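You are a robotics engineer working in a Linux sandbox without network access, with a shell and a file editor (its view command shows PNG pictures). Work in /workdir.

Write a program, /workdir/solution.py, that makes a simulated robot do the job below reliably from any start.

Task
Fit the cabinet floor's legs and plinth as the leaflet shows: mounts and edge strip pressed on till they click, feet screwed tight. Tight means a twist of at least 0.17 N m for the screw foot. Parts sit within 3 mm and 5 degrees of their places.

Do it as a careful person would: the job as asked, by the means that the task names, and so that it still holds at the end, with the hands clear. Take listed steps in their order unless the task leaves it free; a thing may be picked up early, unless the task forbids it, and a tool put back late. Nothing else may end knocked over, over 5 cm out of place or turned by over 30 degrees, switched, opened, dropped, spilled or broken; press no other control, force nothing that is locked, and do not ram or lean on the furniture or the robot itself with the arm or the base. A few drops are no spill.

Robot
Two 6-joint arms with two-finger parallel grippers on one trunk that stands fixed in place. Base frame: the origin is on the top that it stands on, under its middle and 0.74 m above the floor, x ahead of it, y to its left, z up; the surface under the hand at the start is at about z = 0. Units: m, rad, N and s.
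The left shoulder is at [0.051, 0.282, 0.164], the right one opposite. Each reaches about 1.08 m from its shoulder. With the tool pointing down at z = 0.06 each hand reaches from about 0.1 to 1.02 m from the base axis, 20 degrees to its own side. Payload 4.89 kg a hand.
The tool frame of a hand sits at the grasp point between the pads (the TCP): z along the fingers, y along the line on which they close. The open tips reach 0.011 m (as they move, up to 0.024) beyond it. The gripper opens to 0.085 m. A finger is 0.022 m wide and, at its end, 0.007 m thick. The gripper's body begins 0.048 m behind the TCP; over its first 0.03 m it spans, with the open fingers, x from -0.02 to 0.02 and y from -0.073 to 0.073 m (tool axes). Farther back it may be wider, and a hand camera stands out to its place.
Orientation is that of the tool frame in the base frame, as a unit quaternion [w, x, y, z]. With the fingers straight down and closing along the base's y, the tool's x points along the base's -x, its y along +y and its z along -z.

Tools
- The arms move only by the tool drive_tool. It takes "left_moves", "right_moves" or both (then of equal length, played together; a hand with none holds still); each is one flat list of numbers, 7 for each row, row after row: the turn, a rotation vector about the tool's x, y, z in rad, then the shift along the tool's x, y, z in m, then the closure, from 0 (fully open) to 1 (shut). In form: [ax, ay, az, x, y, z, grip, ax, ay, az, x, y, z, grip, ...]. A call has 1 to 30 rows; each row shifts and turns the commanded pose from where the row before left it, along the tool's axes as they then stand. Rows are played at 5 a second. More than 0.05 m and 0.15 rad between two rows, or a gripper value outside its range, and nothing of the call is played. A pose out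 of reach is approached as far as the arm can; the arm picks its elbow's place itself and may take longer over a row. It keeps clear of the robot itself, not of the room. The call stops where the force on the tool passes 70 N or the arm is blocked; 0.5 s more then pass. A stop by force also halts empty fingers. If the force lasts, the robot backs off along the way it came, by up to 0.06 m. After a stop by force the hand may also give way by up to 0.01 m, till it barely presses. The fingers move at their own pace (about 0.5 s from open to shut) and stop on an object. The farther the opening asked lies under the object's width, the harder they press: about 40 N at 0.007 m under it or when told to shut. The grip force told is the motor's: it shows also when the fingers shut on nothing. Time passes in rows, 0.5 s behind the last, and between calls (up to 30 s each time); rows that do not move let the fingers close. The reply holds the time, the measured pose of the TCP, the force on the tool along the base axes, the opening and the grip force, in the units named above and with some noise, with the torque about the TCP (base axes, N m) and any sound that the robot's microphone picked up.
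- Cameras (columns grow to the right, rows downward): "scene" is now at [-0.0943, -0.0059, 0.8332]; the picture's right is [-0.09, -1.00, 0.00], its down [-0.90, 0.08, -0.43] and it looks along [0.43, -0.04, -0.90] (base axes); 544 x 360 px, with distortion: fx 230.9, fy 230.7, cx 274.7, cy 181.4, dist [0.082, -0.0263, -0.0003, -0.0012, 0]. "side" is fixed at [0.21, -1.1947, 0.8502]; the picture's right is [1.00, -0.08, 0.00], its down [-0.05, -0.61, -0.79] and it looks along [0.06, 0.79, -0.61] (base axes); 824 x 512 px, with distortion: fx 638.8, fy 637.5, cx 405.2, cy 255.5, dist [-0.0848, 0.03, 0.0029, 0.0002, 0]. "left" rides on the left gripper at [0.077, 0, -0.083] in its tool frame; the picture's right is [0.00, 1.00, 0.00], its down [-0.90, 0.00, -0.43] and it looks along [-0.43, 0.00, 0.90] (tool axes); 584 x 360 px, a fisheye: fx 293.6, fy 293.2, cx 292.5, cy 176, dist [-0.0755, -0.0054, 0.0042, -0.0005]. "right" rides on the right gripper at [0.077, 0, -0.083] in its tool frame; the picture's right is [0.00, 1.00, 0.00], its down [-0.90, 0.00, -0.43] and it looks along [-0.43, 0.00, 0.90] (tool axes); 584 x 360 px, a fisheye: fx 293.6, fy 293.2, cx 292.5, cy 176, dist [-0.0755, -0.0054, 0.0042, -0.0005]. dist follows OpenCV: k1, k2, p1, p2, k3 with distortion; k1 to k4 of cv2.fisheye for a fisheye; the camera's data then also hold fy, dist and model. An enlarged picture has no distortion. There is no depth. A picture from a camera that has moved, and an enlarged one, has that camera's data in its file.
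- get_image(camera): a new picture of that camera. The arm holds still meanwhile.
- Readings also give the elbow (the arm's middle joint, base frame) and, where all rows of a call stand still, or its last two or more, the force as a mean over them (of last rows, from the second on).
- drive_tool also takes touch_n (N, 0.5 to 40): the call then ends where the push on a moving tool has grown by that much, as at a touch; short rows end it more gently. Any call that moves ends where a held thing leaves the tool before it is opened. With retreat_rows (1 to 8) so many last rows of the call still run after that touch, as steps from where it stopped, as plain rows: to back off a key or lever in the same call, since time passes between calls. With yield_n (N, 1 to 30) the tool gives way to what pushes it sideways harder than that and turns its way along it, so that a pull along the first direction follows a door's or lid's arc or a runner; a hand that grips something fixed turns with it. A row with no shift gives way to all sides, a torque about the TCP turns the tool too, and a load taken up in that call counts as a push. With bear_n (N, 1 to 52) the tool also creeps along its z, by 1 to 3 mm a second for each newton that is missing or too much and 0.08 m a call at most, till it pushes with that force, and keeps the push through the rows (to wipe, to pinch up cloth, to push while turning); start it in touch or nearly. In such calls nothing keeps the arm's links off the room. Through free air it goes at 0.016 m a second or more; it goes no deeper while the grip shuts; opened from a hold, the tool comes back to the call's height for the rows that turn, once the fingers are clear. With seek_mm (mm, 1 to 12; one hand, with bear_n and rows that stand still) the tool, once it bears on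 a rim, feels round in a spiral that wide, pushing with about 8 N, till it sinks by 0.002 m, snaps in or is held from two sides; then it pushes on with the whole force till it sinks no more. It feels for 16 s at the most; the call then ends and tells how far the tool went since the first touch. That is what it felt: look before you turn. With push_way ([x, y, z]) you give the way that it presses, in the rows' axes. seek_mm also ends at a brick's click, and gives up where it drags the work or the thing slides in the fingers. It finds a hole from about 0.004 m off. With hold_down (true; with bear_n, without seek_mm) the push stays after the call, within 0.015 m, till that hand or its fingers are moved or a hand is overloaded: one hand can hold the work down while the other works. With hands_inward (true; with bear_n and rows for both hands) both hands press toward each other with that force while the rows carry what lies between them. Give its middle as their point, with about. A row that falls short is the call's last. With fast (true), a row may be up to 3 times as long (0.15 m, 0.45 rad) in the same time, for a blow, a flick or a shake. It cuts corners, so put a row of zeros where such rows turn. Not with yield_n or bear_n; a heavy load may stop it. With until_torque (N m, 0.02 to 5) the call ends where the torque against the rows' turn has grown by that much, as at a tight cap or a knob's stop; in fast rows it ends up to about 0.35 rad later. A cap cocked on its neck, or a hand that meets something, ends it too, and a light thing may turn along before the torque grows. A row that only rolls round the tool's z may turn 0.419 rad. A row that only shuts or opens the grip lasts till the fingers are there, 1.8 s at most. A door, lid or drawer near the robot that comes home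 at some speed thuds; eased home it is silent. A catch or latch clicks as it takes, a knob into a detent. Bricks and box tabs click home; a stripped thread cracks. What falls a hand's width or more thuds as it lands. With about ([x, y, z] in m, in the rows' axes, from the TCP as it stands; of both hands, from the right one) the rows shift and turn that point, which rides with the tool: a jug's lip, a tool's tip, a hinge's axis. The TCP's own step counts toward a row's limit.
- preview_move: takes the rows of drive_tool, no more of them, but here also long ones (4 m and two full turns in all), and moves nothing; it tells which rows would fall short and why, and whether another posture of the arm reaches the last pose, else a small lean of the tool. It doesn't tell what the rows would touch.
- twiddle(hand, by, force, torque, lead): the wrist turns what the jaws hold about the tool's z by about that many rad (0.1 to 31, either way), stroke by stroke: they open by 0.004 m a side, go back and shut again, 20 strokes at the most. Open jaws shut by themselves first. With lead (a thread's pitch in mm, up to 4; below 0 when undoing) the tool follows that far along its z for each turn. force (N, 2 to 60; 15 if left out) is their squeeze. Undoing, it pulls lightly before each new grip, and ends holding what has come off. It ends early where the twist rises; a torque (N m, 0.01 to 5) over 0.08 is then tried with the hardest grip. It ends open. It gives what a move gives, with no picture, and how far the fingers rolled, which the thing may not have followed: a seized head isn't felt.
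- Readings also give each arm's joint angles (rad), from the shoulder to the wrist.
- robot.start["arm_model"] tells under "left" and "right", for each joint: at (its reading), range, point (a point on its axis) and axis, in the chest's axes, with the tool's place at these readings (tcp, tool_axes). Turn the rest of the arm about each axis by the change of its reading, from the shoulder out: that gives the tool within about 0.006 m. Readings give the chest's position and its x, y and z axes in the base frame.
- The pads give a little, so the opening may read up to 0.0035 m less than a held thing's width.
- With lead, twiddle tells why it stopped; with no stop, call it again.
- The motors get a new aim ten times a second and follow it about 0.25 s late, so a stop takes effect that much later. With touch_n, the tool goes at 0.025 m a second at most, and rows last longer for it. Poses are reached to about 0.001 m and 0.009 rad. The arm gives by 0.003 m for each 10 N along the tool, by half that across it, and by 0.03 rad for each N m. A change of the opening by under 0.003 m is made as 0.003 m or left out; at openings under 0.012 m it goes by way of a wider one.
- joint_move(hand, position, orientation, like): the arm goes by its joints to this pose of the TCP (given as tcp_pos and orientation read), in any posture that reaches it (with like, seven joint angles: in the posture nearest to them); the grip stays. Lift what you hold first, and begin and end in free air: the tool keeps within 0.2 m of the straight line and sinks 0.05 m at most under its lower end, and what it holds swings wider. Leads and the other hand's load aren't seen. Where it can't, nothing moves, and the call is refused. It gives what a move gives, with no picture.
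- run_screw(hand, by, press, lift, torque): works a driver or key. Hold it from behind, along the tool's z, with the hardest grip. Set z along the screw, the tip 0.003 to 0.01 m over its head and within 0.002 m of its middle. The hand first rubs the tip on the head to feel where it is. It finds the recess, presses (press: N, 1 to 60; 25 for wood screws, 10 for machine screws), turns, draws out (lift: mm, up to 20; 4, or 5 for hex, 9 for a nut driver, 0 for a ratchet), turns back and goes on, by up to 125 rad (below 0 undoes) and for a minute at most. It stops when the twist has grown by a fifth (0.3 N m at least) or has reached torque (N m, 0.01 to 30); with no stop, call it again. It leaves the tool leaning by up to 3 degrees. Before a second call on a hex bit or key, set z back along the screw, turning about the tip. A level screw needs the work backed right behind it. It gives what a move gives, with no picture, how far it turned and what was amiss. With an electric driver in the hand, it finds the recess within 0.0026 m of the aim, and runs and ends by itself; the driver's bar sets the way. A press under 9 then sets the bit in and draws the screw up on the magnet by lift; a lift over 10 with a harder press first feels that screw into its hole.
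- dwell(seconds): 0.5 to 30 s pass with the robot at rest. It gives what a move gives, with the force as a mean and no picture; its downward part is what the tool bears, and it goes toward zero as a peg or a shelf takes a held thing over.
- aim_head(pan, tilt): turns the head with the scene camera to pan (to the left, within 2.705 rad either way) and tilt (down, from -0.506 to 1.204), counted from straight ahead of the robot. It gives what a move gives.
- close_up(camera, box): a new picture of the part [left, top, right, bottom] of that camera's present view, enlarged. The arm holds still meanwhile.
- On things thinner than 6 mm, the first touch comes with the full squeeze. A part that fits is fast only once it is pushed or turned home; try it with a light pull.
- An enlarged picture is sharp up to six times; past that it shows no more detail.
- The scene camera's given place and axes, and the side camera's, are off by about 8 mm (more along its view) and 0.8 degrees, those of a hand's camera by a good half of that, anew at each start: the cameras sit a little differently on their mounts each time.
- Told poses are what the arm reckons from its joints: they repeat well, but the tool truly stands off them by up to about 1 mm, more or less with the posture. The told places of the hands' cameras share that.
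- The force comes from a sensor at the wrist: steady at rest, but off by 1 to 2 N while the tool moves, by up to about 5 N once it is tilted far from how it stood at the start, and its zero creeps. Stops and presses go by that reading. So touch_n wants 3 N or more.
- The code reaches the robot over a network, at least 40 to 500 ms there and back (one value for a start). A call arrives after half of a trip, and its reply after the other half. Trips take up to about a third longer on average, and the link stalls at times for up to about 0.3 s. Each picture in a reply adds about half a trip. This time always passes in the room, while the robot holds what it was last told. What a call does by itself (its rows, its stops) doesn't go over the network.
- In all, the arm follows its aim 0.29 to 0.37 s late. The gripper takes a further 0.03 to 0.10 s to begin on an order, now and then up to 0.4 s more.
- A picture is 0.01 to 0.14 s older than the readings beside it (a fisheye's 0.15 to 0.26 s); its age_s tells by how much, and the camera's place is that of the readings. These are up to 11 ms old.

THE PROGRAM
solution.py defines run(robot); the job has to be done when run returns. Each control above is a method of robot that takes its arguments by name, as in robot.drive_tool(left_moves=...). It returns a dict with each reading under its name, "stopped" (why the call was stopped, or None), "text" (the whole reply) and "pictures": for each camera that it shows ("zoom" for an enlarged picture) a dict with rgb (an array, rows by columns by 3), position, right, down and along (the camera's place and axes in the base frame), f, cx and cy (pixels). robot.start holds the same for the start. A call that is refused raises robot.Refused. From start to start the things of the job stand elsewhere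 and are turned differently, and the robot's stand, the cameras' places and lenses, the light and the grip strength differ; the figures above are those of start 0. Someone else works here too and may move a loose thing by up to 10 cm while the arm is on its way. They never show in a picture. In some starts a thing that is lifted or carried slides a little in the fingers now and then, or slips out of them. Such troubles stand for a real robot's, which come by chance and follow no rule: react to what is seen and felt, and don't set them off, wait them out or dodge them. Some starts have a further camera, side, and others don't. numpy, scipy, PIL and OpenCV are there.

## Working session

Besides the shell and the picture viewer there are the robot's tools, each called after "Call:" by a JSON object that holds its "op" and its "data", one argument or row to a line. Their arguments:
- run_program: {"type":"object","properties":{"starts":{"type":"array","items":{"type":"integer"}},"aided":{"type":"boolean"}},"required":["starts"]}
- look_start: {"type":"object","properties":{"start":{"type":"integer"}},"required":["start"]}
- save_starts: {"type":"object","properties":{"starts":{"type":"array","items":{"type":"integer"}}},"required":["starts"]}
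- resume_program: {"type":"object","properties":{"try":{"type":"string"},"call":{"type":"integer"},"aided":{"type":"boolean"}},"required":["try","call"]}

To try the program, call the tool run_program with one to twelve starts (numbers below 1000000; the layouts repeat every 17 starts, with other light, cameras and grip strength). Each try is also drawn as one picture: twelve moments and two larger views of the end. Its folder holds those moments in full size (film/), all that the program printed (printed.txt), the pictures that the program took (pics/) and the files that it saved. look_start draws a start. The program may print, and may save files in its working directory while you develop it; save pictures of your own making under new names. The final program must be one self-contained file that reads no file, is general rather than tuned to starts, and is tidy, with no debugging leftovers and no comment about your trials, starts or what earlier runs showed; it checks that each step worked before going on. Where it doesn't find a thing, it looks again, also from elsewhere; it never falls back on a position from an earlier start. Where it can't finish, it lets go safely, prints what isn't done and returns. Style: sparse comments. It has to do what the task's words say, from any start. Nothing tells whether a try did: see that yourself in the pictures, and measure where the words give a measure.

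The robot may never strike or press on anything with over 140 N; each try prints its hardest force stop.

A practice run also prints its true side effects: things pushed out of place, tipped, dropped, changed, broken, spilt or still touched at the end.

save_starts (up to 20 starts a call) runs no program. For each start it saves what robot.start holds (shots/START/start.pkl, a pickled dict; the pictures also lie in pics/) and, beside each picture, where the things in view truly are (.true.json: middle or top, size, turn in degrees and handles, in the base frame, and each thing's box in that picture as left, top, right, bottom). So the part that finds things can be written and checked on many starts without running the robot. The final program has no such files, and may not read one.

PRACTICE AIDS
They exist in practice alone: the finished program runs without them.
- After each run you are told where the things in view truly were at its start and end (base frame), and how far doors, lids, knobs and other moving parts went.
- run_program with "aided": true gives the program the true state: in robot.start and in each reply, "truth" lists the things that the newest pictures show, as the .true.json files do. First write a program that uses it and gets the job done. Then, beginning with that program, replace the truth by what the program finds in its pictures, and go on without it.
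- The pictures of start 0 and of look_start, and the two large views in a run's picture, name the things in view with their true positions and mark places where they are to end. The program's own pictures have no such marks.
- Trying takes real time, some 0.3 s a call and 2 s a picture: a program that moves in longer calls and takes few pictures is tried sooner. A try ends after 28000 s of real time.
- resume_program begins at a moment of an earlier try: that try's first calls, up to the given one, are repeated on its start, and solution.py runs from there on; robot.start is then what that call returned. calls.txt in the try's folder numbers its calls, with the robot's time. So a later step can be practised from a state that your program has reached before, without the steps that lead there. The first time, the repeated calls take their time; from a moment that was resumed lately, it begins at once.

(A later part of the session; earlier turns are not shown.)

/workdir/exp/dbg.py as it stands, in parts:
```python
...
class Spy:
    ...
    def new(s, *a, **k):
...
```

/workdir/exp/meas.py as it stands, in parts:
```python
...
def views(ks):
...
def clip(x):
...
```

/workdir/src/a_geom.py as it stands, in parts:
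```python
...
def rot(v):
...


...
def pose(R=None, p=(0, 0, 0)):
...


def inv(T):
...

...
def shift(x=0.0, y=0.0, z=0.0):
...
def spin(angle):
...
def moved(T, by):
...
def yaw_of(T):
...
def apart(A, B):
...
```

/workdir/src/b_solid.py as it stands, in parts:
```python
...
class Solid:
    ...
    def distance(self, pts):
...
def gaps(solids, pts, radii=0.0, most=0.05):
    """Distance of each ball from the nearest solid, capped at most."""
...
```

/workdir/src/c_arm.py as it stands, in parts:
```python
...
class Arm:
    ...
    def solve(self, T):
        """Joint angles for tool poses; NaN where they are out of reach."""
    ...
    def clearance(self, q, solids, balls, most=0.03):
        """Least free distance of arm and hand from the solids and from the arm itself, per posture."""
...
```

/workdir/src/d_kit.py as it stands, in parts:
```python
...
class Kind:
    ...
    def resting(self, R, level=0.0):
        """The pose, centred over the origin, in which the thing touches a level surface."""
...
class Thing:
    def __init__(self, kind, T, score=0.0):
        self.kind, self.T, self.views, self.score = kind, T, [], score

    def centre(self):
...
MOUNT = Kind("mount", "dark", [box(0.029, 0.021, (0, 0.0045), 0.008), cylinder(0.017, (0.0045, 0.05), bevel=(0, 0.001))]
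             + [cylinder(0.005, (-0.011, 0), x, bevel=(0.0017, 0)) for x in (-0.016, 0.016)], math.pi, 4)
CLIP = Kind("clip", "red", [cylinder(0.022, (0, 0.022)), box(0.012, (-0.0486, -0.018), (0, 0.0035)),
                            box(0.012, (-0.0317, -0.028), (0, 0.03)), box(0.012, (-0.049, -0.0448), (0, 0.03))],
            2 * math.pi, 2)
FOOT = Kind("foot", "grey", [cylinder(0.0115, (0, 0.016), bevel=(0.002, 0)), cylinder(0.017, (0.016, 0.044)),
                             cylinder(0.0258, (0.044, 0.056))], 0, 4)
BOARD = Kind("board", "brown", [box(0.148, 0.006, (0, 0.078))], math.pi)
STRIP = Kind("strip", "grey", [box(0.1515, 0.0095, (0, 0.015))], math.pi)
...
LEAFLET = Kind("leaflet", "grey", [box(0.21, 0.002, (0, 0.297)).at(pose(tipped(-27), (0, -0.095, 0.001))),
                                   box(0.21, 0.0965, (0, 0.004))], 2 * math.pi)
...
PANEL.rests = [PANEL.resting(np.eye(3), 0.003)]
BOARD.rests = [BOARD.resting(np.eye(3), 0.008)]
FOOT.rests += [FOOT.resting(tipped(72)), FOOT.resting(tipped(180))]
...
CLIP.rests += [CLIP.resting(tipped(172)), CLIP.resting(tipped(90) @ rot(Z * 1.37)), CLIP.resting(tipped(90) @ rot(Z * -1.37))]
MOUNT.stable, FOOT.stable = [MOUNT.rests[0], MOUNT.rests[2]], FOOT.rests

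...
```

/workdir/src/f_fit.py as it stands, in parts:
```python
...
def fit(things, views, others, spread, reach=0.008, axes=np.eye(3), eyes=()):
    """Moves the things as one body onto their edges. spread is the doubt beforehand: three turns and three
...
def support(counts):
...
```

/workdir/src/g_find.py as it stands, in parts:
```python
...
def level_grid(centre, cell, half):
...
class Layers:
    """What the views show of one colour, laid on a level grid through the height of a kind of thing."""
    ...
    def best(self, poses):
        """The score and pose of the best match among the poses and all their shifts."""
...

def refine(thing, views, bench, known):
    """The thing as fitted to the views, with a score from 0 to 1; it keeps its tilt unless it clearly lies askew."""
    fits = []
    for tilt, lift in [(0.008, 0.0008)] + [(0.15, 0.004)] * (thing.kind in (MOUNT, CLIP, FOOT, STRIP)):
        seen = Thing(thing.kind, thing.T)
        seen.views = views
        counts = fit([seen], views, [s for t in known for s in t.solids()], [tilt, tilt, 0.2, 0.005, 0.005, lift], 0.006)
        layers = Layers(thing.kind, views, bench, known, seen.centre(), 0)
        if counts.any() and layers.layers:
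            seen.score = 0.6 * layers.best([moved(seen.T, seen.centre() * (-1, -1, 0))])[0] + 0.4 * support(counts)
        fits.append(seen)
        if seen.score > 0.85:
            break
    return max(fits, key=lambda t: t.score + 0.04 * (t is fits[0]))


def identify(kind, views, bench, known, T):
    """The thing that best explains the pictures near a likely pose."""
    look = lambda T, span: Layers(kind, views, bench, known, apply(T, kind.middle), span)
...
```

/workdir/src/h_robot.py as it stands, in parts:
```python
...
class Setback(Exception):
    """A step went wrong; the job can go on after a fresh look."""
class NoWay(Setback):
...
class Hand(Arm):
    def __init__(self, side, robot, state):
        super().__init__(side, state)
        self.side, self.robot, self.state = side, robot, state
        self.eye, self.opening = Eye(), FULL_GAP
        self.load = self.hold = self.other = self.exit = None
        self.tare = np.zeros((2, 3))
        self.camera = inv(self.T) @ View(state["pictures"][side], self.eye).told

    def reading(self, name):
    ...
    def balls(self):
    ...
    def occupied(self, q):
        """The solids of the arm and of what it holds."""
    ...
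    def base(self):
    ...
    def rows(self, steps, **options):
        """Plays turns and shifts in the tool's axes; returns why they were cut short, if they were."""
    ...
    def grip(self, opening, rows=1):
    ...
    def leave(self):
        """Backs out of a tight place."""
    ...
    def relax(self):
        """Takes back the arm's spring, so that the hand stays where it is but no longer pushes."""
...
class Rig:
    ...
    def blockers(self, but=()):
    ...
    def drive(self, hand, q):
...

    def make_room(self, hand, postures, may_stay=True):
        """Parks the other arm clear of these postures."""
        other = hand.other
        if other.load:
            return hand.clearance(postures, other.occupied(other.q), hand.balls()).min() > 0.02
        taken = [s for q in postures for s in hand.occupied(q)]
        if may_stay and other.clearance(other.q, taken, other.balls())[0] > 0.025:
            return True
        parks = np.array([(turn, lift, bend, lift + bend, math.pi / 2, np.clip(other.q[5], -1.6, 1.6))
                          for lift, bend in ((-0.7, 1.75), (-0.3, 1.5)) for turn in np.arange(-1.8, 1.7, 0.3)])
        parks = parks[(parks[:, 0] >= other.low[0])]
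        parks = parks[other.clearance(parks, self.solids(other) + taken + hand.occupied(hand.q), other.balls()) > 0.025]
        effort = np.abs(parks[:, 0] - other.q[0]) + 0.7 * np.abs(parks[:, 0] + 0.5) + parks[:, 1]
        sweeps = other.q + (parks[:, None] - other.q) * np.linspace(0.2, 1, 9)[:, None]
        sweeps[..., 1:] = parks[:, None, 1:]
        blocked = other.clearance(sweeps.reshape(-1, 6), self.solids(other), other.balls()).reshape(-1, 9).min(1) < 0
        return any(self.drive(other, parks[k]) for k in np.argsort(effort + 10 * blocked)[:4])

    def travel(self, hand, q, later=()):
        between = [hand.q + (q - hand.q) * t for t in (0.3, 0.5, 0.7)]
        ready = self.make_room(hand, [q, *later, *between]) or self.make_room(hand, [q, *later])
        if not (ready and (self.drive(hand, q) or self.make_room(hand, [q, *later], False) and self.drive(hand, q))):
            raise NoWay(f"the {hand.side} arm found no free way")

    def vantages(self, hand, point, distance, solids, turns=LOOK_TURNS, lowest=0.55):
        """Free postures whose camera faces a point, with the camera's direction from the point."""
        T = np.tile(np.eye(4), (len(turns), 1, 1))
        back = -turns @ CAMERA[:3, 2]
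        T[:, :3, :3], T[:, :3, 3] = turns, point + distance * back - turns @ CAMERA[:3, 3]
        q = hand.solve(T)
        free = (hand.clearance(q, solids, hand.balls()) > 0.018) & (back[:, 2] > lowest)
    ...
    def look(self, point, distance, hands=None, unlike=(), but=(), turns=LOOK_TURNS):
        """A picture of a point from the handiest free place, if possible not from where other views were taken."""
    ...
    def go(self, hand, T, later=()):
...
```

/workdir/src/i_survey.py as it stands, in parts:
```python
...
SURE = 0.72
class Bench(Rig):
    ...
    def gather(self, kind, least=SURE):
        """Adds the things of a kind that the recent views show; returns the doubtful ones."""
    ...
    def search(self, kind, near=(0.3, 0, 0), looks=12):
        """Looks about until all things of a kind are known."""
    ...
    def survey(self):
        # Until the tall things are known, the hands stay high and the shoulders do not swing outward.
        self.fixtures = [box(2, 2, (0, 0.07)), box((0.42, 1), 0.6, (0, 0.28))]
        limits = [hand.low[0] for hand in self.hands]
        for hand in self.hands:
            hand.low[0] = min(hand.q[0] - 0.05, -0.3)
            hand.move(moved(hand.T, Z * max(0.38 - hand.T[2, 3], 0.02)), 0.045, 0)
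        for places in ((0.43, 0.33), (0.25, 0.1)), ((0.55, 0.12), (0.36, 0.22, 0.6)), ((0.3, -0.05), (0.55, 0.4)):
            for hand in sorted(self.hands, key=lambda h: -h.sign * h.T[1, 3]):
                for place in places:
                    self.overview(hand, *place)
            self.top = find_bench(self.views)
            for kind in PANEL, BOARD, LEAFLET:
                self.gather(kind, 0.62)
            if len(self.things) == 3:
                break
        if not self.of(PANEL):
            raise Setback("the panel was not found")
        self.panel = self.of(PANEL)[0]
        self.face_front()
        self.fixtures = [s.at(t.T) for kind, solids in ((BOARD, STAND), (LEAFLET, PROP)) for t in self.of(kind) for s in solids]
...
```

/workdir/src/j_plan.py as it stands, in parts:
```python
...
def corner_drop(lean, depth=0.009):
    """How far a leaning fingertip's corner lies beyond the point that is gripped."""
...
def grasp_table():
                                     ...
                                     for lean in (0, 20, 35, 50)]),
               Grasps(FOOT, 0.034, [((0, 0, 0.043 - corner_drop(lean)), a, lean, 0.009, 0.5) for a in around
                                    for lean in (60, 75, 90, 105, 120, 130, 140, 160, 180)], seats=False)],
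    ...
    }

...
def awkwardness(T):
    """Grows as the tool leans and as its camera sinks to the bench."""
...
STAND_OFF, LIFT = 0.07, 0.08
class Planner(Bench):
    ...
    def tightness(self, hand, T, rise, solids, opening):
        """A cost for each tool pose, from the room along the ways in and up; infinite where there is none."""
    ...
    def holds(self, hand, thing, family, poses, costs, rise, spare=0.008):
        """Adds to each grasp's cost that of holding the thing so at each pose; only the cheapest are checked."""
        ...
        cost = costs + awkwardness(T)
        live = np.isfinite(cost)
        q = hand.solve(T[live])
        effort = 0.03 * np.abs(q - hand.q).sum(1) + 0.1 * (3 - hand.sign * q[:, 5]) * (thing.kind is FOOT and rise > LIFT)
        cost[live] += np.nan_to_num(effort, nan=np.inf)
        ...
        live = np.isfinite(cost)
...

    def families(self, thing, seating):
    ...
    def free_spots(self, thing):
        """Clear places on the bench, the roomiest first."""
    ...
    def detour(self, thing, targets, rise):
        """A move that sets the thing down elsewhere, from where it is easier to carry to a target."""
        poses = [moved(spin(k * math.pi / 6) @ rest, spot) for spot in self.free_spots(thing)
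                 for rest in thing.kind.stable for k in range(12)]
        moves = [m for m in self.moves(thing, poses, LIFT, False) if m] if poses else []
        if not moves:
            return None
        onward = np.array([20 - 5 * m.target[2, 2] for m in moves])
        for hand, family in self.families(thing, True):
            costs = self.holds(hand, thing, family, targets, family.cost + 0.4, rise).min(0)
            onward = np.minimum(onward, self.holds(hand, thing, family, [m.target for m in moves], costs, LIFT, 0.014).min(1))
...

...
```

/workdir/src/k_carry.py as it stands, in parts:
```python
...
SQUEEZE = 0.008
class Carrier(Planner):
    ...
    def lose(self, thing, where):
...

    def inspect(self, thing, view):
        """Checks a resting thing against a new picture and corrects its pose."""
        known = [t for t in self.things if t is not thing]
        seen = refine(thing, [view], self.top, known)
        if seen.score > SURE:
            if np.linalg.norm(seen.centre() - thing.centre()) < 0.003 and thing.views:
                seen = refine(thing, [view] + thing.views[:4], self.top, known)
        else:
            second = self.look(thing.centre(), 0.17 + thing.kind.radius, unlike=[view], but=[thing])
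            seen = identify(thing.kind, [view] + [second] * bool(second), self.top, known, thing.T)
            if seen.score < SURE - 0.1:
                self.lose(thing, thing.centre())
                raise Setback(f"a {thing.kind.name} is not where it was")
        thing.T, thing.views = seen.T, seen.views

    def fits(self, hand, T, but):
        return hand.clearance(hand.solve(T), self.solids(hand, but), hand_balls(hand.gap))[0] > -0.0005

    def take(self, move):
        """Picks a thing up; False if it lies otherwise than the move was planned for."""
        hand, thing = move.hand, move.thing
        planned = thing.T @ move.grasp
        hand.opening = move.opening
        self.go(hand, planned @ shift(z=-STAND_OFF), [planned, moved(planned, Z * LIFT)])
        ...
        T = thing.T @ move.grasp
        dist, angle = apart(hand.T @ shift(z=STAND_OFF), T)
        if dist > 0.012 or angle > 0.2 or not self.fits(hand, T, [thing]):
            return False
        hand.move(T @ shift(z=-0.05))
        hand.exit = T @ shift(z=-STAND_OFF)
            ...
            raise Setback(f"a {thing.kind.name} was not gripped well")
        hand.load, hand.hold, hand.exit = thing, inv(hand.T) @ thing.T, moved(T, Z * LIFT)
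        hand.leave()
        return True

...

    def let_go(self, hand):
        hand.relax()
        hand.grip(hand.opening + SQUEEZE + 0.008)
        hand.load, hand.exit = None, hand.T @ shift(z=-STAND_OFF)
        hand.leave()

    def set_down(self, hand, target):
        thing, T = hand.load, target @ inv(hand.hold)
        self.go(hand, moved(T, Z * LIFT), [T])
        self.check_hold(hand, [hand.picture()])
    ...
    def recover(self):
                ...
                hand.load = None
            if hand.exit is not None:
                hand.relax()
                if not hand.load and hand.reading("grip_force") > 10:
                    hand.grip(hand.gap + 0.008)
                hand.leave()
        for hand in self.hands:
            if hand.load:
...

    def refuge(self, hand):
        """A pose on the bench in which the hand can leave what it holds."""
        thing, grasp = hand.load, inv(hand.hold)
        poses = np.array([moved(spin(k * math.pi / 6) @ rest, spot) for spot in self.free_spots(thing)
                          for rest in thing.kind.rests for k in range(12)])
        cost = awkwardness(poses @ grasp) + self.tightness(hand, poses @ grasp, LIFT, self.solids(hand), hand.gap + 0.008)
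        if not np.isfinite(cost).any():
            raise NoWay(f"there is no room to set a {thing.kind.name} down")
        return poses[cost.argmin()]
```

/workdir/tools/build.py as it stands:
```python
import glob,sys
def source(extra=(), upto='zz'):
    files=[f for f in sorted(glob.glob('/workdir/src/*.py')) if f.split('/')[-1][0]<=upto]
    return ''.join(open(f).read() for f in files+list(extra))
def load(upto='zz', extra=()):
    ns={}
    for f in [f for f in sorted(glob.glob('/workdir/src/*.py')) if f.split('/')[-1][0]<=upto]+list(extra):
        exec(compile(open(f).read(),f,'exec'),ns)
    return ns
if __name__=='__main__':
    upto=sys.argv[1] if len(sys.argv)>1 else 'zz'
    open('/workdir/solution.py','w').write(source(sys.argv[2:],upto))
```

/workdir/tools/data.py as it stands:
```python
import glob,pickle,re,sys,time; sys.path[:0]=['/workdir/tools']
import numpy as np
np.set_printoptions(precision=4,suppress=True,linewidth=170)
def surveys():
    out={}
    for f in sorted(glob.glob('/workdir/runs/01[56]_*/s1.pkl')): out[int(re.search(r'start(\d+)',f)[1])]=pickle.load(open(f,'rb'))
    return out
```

```bash
cd /workdir
cat exp/p2.py; sed -n 1,60p tools/dev.py | cut -c1-200; cat tools/mock.py | head -50 | cut -c1-200
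```

```text
import sys; sys.path[:0]=['tools']
from mock import *
cases={9:[(406,-275)],15:[(304,627)],16:[(186,388)]}
for n,L in cases.items():
    P=Planner(Mock(n)); P.things=true_world(n); P.panel=P.of(PANEL)[0]; P.top=box((-0.15,0.8),(-0.7,0.58),1)
    P.fixtures=[s.at(t.T) for kind, solids in ((BOARD, STAND), (LEAFLET, PROP)) for t in P.of(kind) for s in solids]
    for p in L:
      t=min(P.things,key=lambda t:np.linalg.norm(t.centre()[:2]*1000-p))
      print('L',n,t.kind.name,p,'axis',t.T[:3,2].round(2),'y',t.T[:3,1].round(2))
      for fam in P.grasps[t.kind]:
        picks=t.T@fam.T
        ok=np.isfinite(awkwardness(picks)); picks=picks[ok]
        for h in P.hands:
            fin=lambda solids:int(np.isfinite(P.tightness(h,picks,LIFT,solids,fam.width+0.007)).sum())
            names={'none':[],'floor':ROOM[2:],'post':POST,'base':h.other.base(),'fix':P.fixtures}
            o={k:fin(v+ROOM[2:3]*(k!='none')) for k,v in names.items()}
            for u in P.things:
                if u is not t and np.linalg.norm(u.centre()-t.centre())<0.3:
                    c=fin(u.solids()+ROOM[2:3])
                    if c<o['floor']: o[u.kind.name+str((u.centre()[:2]*1000).astype(int).tolist())]=c
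            if o['none']: print('   ',fam.width,h.side,len(picks),o,'ALL',fin(P.solids(h,[t])))
for n in (11,15,16,9):
    print(n,[(t.kind.name,(t.centre()*1000).astype(int).tolist(),round(math.degrees(yaw_of(t.T)))) for t in true_world(n)])
import sys,os; sys.path[:0]=['/workdir/tools']
from data import *
from mont import mont
import build; globals().update(build.load())
from lay import truth
KINDS={'cabinet':PANEL,'leg mount':MOUNT,'plinth clip':CLIP,'screw foot':FOOT,'plinth board':BOARD,'plinth edge':STRIP}
def true_things(tr):
    out=[]
    for t in tr:
        for k,K in KINDS.items():
            if t['name'].startswith(k):
                T=flat_pose(*t['centre'],math.radians(t['yaw']))@pose(tipped(t['tilt']))@shift(*-K.middle)
                if not any(o.kind is K and np.linalg.norm(o.centre()-t['centre'])<0.012 for o in out): out.append(Thing(K,T))
    return out
def robot_mask(arms,q,side,gap=FULL_GAP):
    out=[capsule((0,0,0),(-0.1,0,0.85),0.045),capsule((0,0,0.01),(0,0,0.08),0.05)]
    for s,a in arms.items():
        T,links=a.links(q[s])
        out+=[capsule(p[0],r[0],rad*0.85) for p,r,rad in links[:9 if s!=side else 6]]+[capsule(a.shoulder*(1,1,0.1),a.shoulder,0.065)]
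        b=ROUGH_HAND if s!=side else hand_balls(gap)
        out+=[Solid(T[0]@shift(*r[:3]),(0,0,0),grow=r[3]) for r in b if r[0]<0.04 or s!=side]
    return out
def survey_views(n,d):
    st=pickle.load(open(f'/workdir/shots/{n%17}/start.pkl','rb')); arms={s:Arm(s,st) for s in('left','right')}; eyes={s:Eye() for s in arms}
    V=[View(p,eyes[p['side']],robot_mask(arms,p['q'],p['side'])) for p in d['views']]
    for v,p in zip(V,d['views']): v.tag=p['tag']
    return V,eyes
def draw(v,things,others=(),z=1,mask=True):
    im=np.clip(v.rgb,0,255); 
    if mask: im=im*(1-(1-v.open[...,None])*np.array([0.5,0.5,0]))+(1-v.open[...,None])*np.array([0,0,50])
    im=cv2.resize(np.clip(im,0,255).astype(np.uint8),None,fx=z,fy=z,interpolation=cv2.INTER_CUBIC)
    for t in things:
        pts,n=outline(t,v,list(others)+[s for o in things if o is not t for s in o.solids()])
        for u in (v.project(pts)+0.5)*z-0.5: cv2.circle(im,np.int32(u*8),7,(0,255,0) if t.kind.colour in('dark','red','brown') else (255,0,255),-1,cv2.LINE_AA,3)
    return im
def calibrated(n,d):
    st=pickle.load(open(f'/workdir/shots/{n%17}/start.pkl','rb')); arms={s:Arm(s,st) for s in('left','right')}; eyes={s:Eye() for s in arms}
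    for s,T in pickle.load(open('/workdir/exp/eyes.pkl','rb'))[n].items(): eyes[s].T=T
    V=[View(p,eyes[p['side']],robot_mask(arms,p['q'],p['side'])) for p in d['views']]
    for v,p in zip(V,d['views']): v.tag=p['tag']
    return V
def ortho(V,z,x=(-0.1,0.85),y=(-0.75,0.75),res=0.001,grid=0.05):
    gy,gx=np.meshgrid(np.arange(y[1],y[0],-res),np.arange(x[1],x[0],-res)); P=np.dstack([gx,gy,0*gx+z]); acc=0; W=1e-9
    for v in V:
        uv=v.project(P); w=sample(v.open,uv)*(0.4/np.linalg.norm(P-v.T[:3,3],axis=2))**12*((v.T[2,3]-z)/np.linalg.norm(P-v.T[:3,3],axis=2))**20
        acc=acc+sample(v.rgb,uv)*w[...,None]; W=W+w[...,None]
    im=(acc/W).astype(np.uint8)
    if grid:
        for a in np.arange(math.ceil(x[0]/grid)*grid,x[1],grid):
            r=int(round((x[1]-a)/res)); im[min(r,len(im)-1),::4]=(0,0,255); cv2.putText(im,'%d'%round(a*1000),(0,r),0,0.35,(0,0,255))
        for b in np.arange(math.ceil(y[0]/grid)*grid,y[1],grid):
            c=int(round((y[1]-b)/res)); im[::4,min(c,im.shape[1]-1)]=(0,0,255); cv2.putText(im,'%d'%round(b*1000),(c,10),0,0.35,(0,0,255))
    return im
def plan_picture(V,things,bench=None,res=0.0025,x=(-0.1,0.85),y=(-0.85,0.85)):
    im=ortho(V,0.02,x,y,res,0); px=lambda p: np.int32(np.column_stack([(y[1]-p[:,1])/res,(x[1]-p[:,0])/res]))
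    if bench is not None: cv2.polylines(im,[cv2.convexHull(px(bench.corners()))],True,(255,255,0))
    for t in things:
        for c in t.kind.corners: cv2.polylines(im,[cv2.convexHull(px(apply(t.T,c)))],True,(255,0,255))
        cv2.putText(im,t.kind.name[:2]+('%d'%(100*t.score) if hasattr(t,'score') else ''),px(t.centre()[None])[0]+(8,-8),0,0.4,(0,0,255))
    return im
"""Kinematic stand-in for the robot, with the things at their true places."""
import sys; sys.path[:0]=['/workdir/tools']
from dev import *
class Mock:
    def __init__(s,n):
        s.start=pickle.load(open(f'/workdir/shots/{n}/start.pkl','rb')); s.r=dict(s.start); s.A={k:Arm(k,s.start) for k in('left','right')}
        s.T={k:s.A[k].tool(np.delete(s.start[k+'_joint angles'],2)) for k in s.A}; s.r['stopped']=None
    def drive_tool(s,**kw):
        for k in s.A:
            rows=np.reshape(kw.get(k+'_moves',[]),(-1,7)); assert len(rows)<=30
            if not len(rows): continue
            for r in rows:
                assert (np.linalg.norm(r[:3])<=0.15 or (np.abs(r[[0,1,3,4,5]]).max()==0 and abs(r[2])<0.419)) and np.linalg.norm(r[3:6])<=0.05,r
                s.T[k]=s.T[k]@pose(rot(r[:3]),r[3:6]); s.r['time']+=0.2
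            a=s.A[k]; lo,hi=a.low.copy(),a.high.copy(); a.low=lo-0.08; a.high=hi+0.08; q=a.solve(s.T[k])[0]; a.low,a.high=lo,hi; assert not np.isnan(q[0]); s.r['time']+=0.8
            s.r[k+'_joint angles']=np.insert(q,2,0); s.r[k+'_tcp_pos']=s.T[k][:3,3]; s.r[k+'_orientation']=np.roll(Rotation.from_matrix(s.T[k][:3,:3]).as_quat(),1); s.r[k+'_finger_gap']=FULL_GAP*(1-ro
        return dict(s.r)
    def get_image(s,camera):
        p=dict(s.start['pictures'][camera]); C=s.T[camera]@CAMERA; p.update(position=C[:3,3],right=C[:3,0],down=C[:3,1],along=C[:3,2]); s.r['time']+=0.4
        return dict(stopped=None,pictures={camera:p})
def true_world(n):
    tr=truth(n); TH=true_things(tr); b=[t for t in TH if t.kind is BOARD][0]; y0=b.T[1,3]-0.21
    if n==6: x0=0.25
    else: x0=0.3
    TH+=[Thing(BLOCK,flat_pose(x0+0.0005,y0+s*0.3325,0,0)) for s in(1,-1)]
    for t in tr:
        for K in (LEAFLET,CARTON):
            if K.name in t['name'] and not any(u.kind is K for u in TH): TH.append(Thing(K,flat_pose(*t['centre'][:2],0,math.radians(t['yaw']))))
    return TH
```

```bash
cd /workdir && cat > tools/ed.py <<'EOF'
def sub(f, a, b, n=1):
    f = '/workdir/' + f
    s = open(f).read(); assert s.count(a) >= 1, (f, a); open(f, 'w').write(s.replace(a, b, n))
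def swap(f, name, new, indent='    '):
    """replace a whole def by new text"""
    import re
    f = '/workdir/' + f; s = open(f).read()
    m = re.search(r'^%sdef %s\(.*?(?=^\n*(?:%s\S|\S)(?<!\)))' % (indent, name, indent), s, re.S | re.M)
    lines = s.split('\n'); i = next(k for k, l in enumerate(lines) if l.startswith('%sdef %s(' % (indent, name)))
    j = i + 1
    while j < len(lines) and (not lines[j].strip() or lines[j].startswith(indent + ' ')): j += 1
    while not lines[j - 1].strip(): j -= 1
    if not new.strip(): j += 1
    open(f, 'w').write('\n'.join(lines[:i] + (new.strip('\n').split('\n') if new.strip() else []) + lines[j:]))
EOF
python - <<'EOF'
import sys; sys.path[:0]=['tools']
from ed import *
# ---- kit
f='src/d_kit.py'
sub(f, "self.kind, self.T, self.views, self.score = kind, T, [], score", "self.kind, self.T, self.views, self.score, self.backing = kind, T, [], score, 0.0")
sub(f, "MOUNT.stable, FOOT.stable = [MOUNT.rests[0], MOUNT.rests[2]], FOOT.rests", "MOUNT.stable, FOOT.stable = [MOUNT.rests[0], MOUNT.rests[2]], FOOT.rests")
# ---- find
swap('src/g_find.py', 'refine', '''
def refine(thing, views, bench, known):
    """The thing as fitted to the views, with a score from 0 to 1; it keeps its tilt unless it clearly lies askew."""
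    fits, axes = [], rot(Z * yaw_of(thing.T))
    for tilt, lift in [(0.008, 0.0008)] + [(0.15, 0.004)] * (thing.kind in (MOUNT, CLIP, FOOT, STRIP)):
        seen = Thing(thing.kind, thing.T)
        seen.views = views
        spread = [0.008 if thing.kind is STRIP else tilt, tilt, 0.2, 0.005, 0.005, lift]
        counts = fit([seen], views, [s for t in known for s in t.solids()], spread, 0.006, axes)
        layers = Layers(thing.kind, views, bench, known, seen.centre(), 0)
        if counts.any() and layers.layers:
            seen.score = 0.6 * layers.best([moved(seen.T, seen.centre() * (-1, -1, 0))])[0] + 0.4 * support(counts)
            seen.backing = support(counts[:1])
        fits.append(seen)
        if seen.score > 0.85:
            break
    return max(fits, key=lambda t: t.score + 0.04 * (t is fits[0]))
''', '')
# ---- hands
f='src/h_robot.py'
sub(f, "        self.tare = np.zeros((2, 3))\n", "        self.tare, self.failures = np.zeros((2, 3)), []\n")
swap(f, 'press', '''
    def press(self, force, way, rows=5, **options):
        return self.rows([np.zeros(6)] * rows, bear_n=force, push_way=(self.T[:3, :3].T @ way).tolist(), **options)
''')
swap(f, 'make_room', '''
    def park(self, hand, taken=()):
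        """Folds an arm up, clear of the solids that are given."""
        parks = np.array([(turn, lift, bend, lift + bend, math.pi / 2, np.clip(hand.q[5], -1.6, 1.6))
                          for lift, bend in ((-0.7, 1.75), (-0.3, 1.5)) for turn in np.arange(-1.8, 1.7, 0.3)])
        solids = self.solids(hand)
        room = hand.clearance(parks, solids + list(taken) + hand.other.occupied(hand.other.q), hand.balls())
        parks = parks[(room > 0.025) & (parks[:, 0] >= hand.low[0])]
        effort = np.abs(parks[:, 0] - hand.q[0]) + 0.7 * np.abs(parks[:, 0] + 0.5) + parks[:, 1]
        sweeps = hand.q + (parks[:, None] - hand.q) * np.linspace(0.2, 1, 9)[:, None]
        sweeps[..., 1:] = parks[:, None, 1:]
        blocked = hand.clearance(sweeps.reshape(-1, 6), solids, hand.balls()).reshape(-1, 9).min(1) < 0
        return any(self.drive(hand, parks[k]) for k in np.argsort(effort + 10 * blocked)[:4])

    def make_room(self, hand, postures, may_stay=True):
        """Gets the other arm clear of these postures."""
        other, taken = hand.other, [s for q in postures for s in hand.occupied(q)]
        if other.load:
            return hand.clearance(postures, other.occupied(other.q), hand.balls()).min() > 0.02
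        return may_stay and other.clearance(other.q, taken, other.balls())[0] > 0.025 or self.park(other, taken)
''')
swap(f, 'travel', '''
    def travel(self, hand, q, later=()):
        needed = [q, *later]
        for second_try in False, True:
            if second_try and not self.park(hand):
                break
            between = [hand.q + (q - hand.q) * t for t in (0.3, 0.5, 0.7)]
            if self.make_room(hand, needed + between) or self.make_room(hand, needed):
                if self.drive(hand, q) or self.make_room(hand, needed, False) and self.drive(hand, q):
                    return
        raise NoWay(f"the {hand.side} arm found no free way")
''')
# ---- survey
f='src/i_survey.py'
sub(f, '''        for places in ((0.43, 0.33), (0.25, 0.1)), ((0.55, 0.12), (0.36, 0.22, 0.6)), ((0.3, -0.05), (0.55, 0.4)):
''', '''        for least, *places in ((0.8, (0.43, 0.33), (0.25, 0.1)), (0.8, (0.55, 0.12), (0.36, 0.22, 0.6)),
                               (0.62, (0.3, -0.05), (0.55, 0.4))):
''')
sub(f, "                self.gather(kind, 0.62)\n", "                self.gather(kind, least if kind is LEAFLET else 0.62)\n")
# ---- planner
f='src/j_plan.py'
sub(f, "[((0, 0, 0.043 - corner_drop(lean)), a, lean, 0.009, 0.5)", "[((0, 0, 0.039 - corner_drop(lean)), a, lean, 0.009, 0.5)")
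sub(f, '''        live = np.isfinite(cost)
        q = hand.solve(T[live])
''', '''        for failure in hand.failures:
            alike = (T[..., :3, :3] * failure[:3, :3]).sum((-1, -2)) > 2.8
            cost += 1.5 * (alike & (np.linalg.norm(T[..., :3, 3] - failure[:3, 3], axis=-1) < 0.02))
        live = np.isfinite(cost)
        q = hand.solve(T[live])
''')
swap(f, 'free_spots', '''
    def free_poses(self, thing, rests):
        """Poses in which a thing would lie clear of all else on the bench, at the roomiest places."""
        grid, size = level_grid((0.42, 0, 0.012), 0.02, (12, 34)).reshape(-1, 3), thing.kind.radius
        solids = self.blockers([thing]) + self.fixtures + [s for hand in self.hands for s in hand.base()]
        room = np.minimum(gaps(solids, grid, most=0.12), -self.top.distance(grid) - 0.03)
        worth, poses = np.where(room > min(size, 0.05) + 0.015, room + 0.1 - 0.05 * np.abs(grid[:, 1]), -1), []
        while len(poses) < 72 * len(rests) and worth.max() > 0:
            spot = grid[worth.argmax()]
            worth[np.linalg.norm(grid - spot, axis=1) < 0.12] = -1
            for T in (moved(spin(k * math.pi / 6) @ rest, spot * (1, 1, 0)) for rest in rests for k in range(12)):
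                pts = thing.kind.balls(T)[:, :3]
                if size < 0.05 or min(gaps(solids, pts).min(), -self.top.distance(pts).max() - 0.01) > 0.02:
                    poses.append(T)
        return poses
''')
sub(f, '''        poses = [moved(spin(k * math.pi / 6) @ rest, spot) for spot in self.free_spots(thing)
                 for rest in thing.kind.stable for k in range(12)]
''', '''        poses = self.free_poses(thing, thing.kind.stable)
''')
sub(f, '''        for hand, family in self.families(thing, True):
            costs''', '''        for hand, family in self.families(thing, True) if targets else []:
            costs''')
sub(f, '''        if not moves:
            raise NoWay(f"no way was found to move a {things[0].kind.name}")
        return min(moves, key=lambda m: m.cost)
''', '''        return min(moves, key=lambda m: m.cost, default=None)
''')
sub('src/d_kit.py', "BOARD.rests = [BOARD.resting(np.eye(3), 0.008)]", "BOARD.rests = [BOARD.resting(np.eye(3), 0.008)] + BOARD.rests")
# ---- carrier
f='src/k_carry.py'
swap(f, 'inspect', '''
    def inspect(self, thing, view):
        """Checks a resting thing against a new picture and corrects its pose."""
        known = [t for t in self.things if t is not thing]
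        seen = alone = refine(thing, [view], self.top, known)
        if thing.views:
            seen = refine(thing, [view] + thing.views[:4], self.top, known)
        if seen is alone or seen.score < SURE - 0.07 or seen.backing < max(0.5, alone.backing - 0.12):
            if alone.score < SURE:
                return self.review(thing, [view])
            seen = alone
        thing.T, thing.views = seen.T, seen.views

    def review(self, thing, views):
        """Works out afresh, from two close views, how a thing lies."""
        for _ in range(2 - len(views)):
            views += filter(None, [self.look(thing.centre(), 0.17 + thing.kind.radius, unlike=views, but=[thing])])
        seen = identify(thing.kind, views, self.top, [t for t in self.things if t is not thing], thing.T)
        if seen.score < SURE - 0.1:
            self.lose(thing, thing.centre())
            raise Setback(f"a {thing.kind.name} is not where it was")
        thing.T, thing.views = seen.T, seen.views
''')
sub(f, '''        dist, angle = apart(hand.T @ shift(z=STAND_OFF), T)
        if dist > 0.012 or angle > 0.2 or not self.fits(hand, T, [thing]):
            return False
''', '''        dist, angle = apart(planned, T)
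        if dist > 0.012 or angle > 0.2 or not self.fits(hand, T, [thing]):
            return False
        self.go(hand, planned @ shift(z=-STAND_OFF), [planned, moved(planned, Z * LIFT)])
''')
sub(f, '''    def take(self, move):
        """Picks a thing up; False if it lies otherwise than the move was planned for."""''', '''    def take(self, move):
        """Grips a thing; False if it lies otherwise than the move was planned for."""''')
sub(f, '''moved(T, Z * LIFT)
        hand.leave()
        return True''', '''moved(T, Z * LIFT)
        return True''')
swap(f, 'let_go', '''
    def let_go(self, hand):
        hand.relax()
        hand.grip(hand.opening + SQUEEZE + 0.008)
        hand.load, hand.exit = None, hand.T @ shift(z=-STAND_OFF)
        hand.leave()
        if hand.gap > hand.opening + 0.0015:
            raise Setback("something is caught between the fingers")
''')
sub(f, '''            if hand.exit is not None:
                hand.relax()
                if not hand.load and hand.reading("grip_force") > 10:
                    hand.grip(hand.gap + 0.008)
                hand.leave()
''', '''            if not hand.load and hand.gap > hand.opening + 0.0015:
                hand.grip(hand.gap + 0.008, 2)
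            if hand.exit is not None:
                hand.relax()
                hand.leave()
''')
swap(f, 'refuge', '''
    def refuge(self, hand):
        """A pose on the bench in which the hand can leave what it holds."""
        kind = hand.load.kind
        poses = self.free_poses(hand.load, kind.stable if kind.radius > 0.05 else kind.rests[:5])
        T = np.reshape(poses, (-1, 4, 4)) @ inv(hand.hold)
        cost = awkwardness(T) + self.tightness(hand, T, LIFT, self.solids(hand), hand.gap + 0.008)
        if not np.isfinite(cost).any():
            raise NoWay(f"there is no room to set a {kind.name} down")
        return poses[cost.argmin()]
''')
EOF
grep -n "def tightness" -A3 src/j_plan.py | head -3; python tools/build.py zz exp/dbg.py
```

```text
86:    def tightness(self, hand, T, rise, solids, opening):
87-        """A cost for each tool pose, from the room along the ways in and up; infinite where there is none."""
88-        balls, first = hand_balls(opening), hand.solve(T)
```

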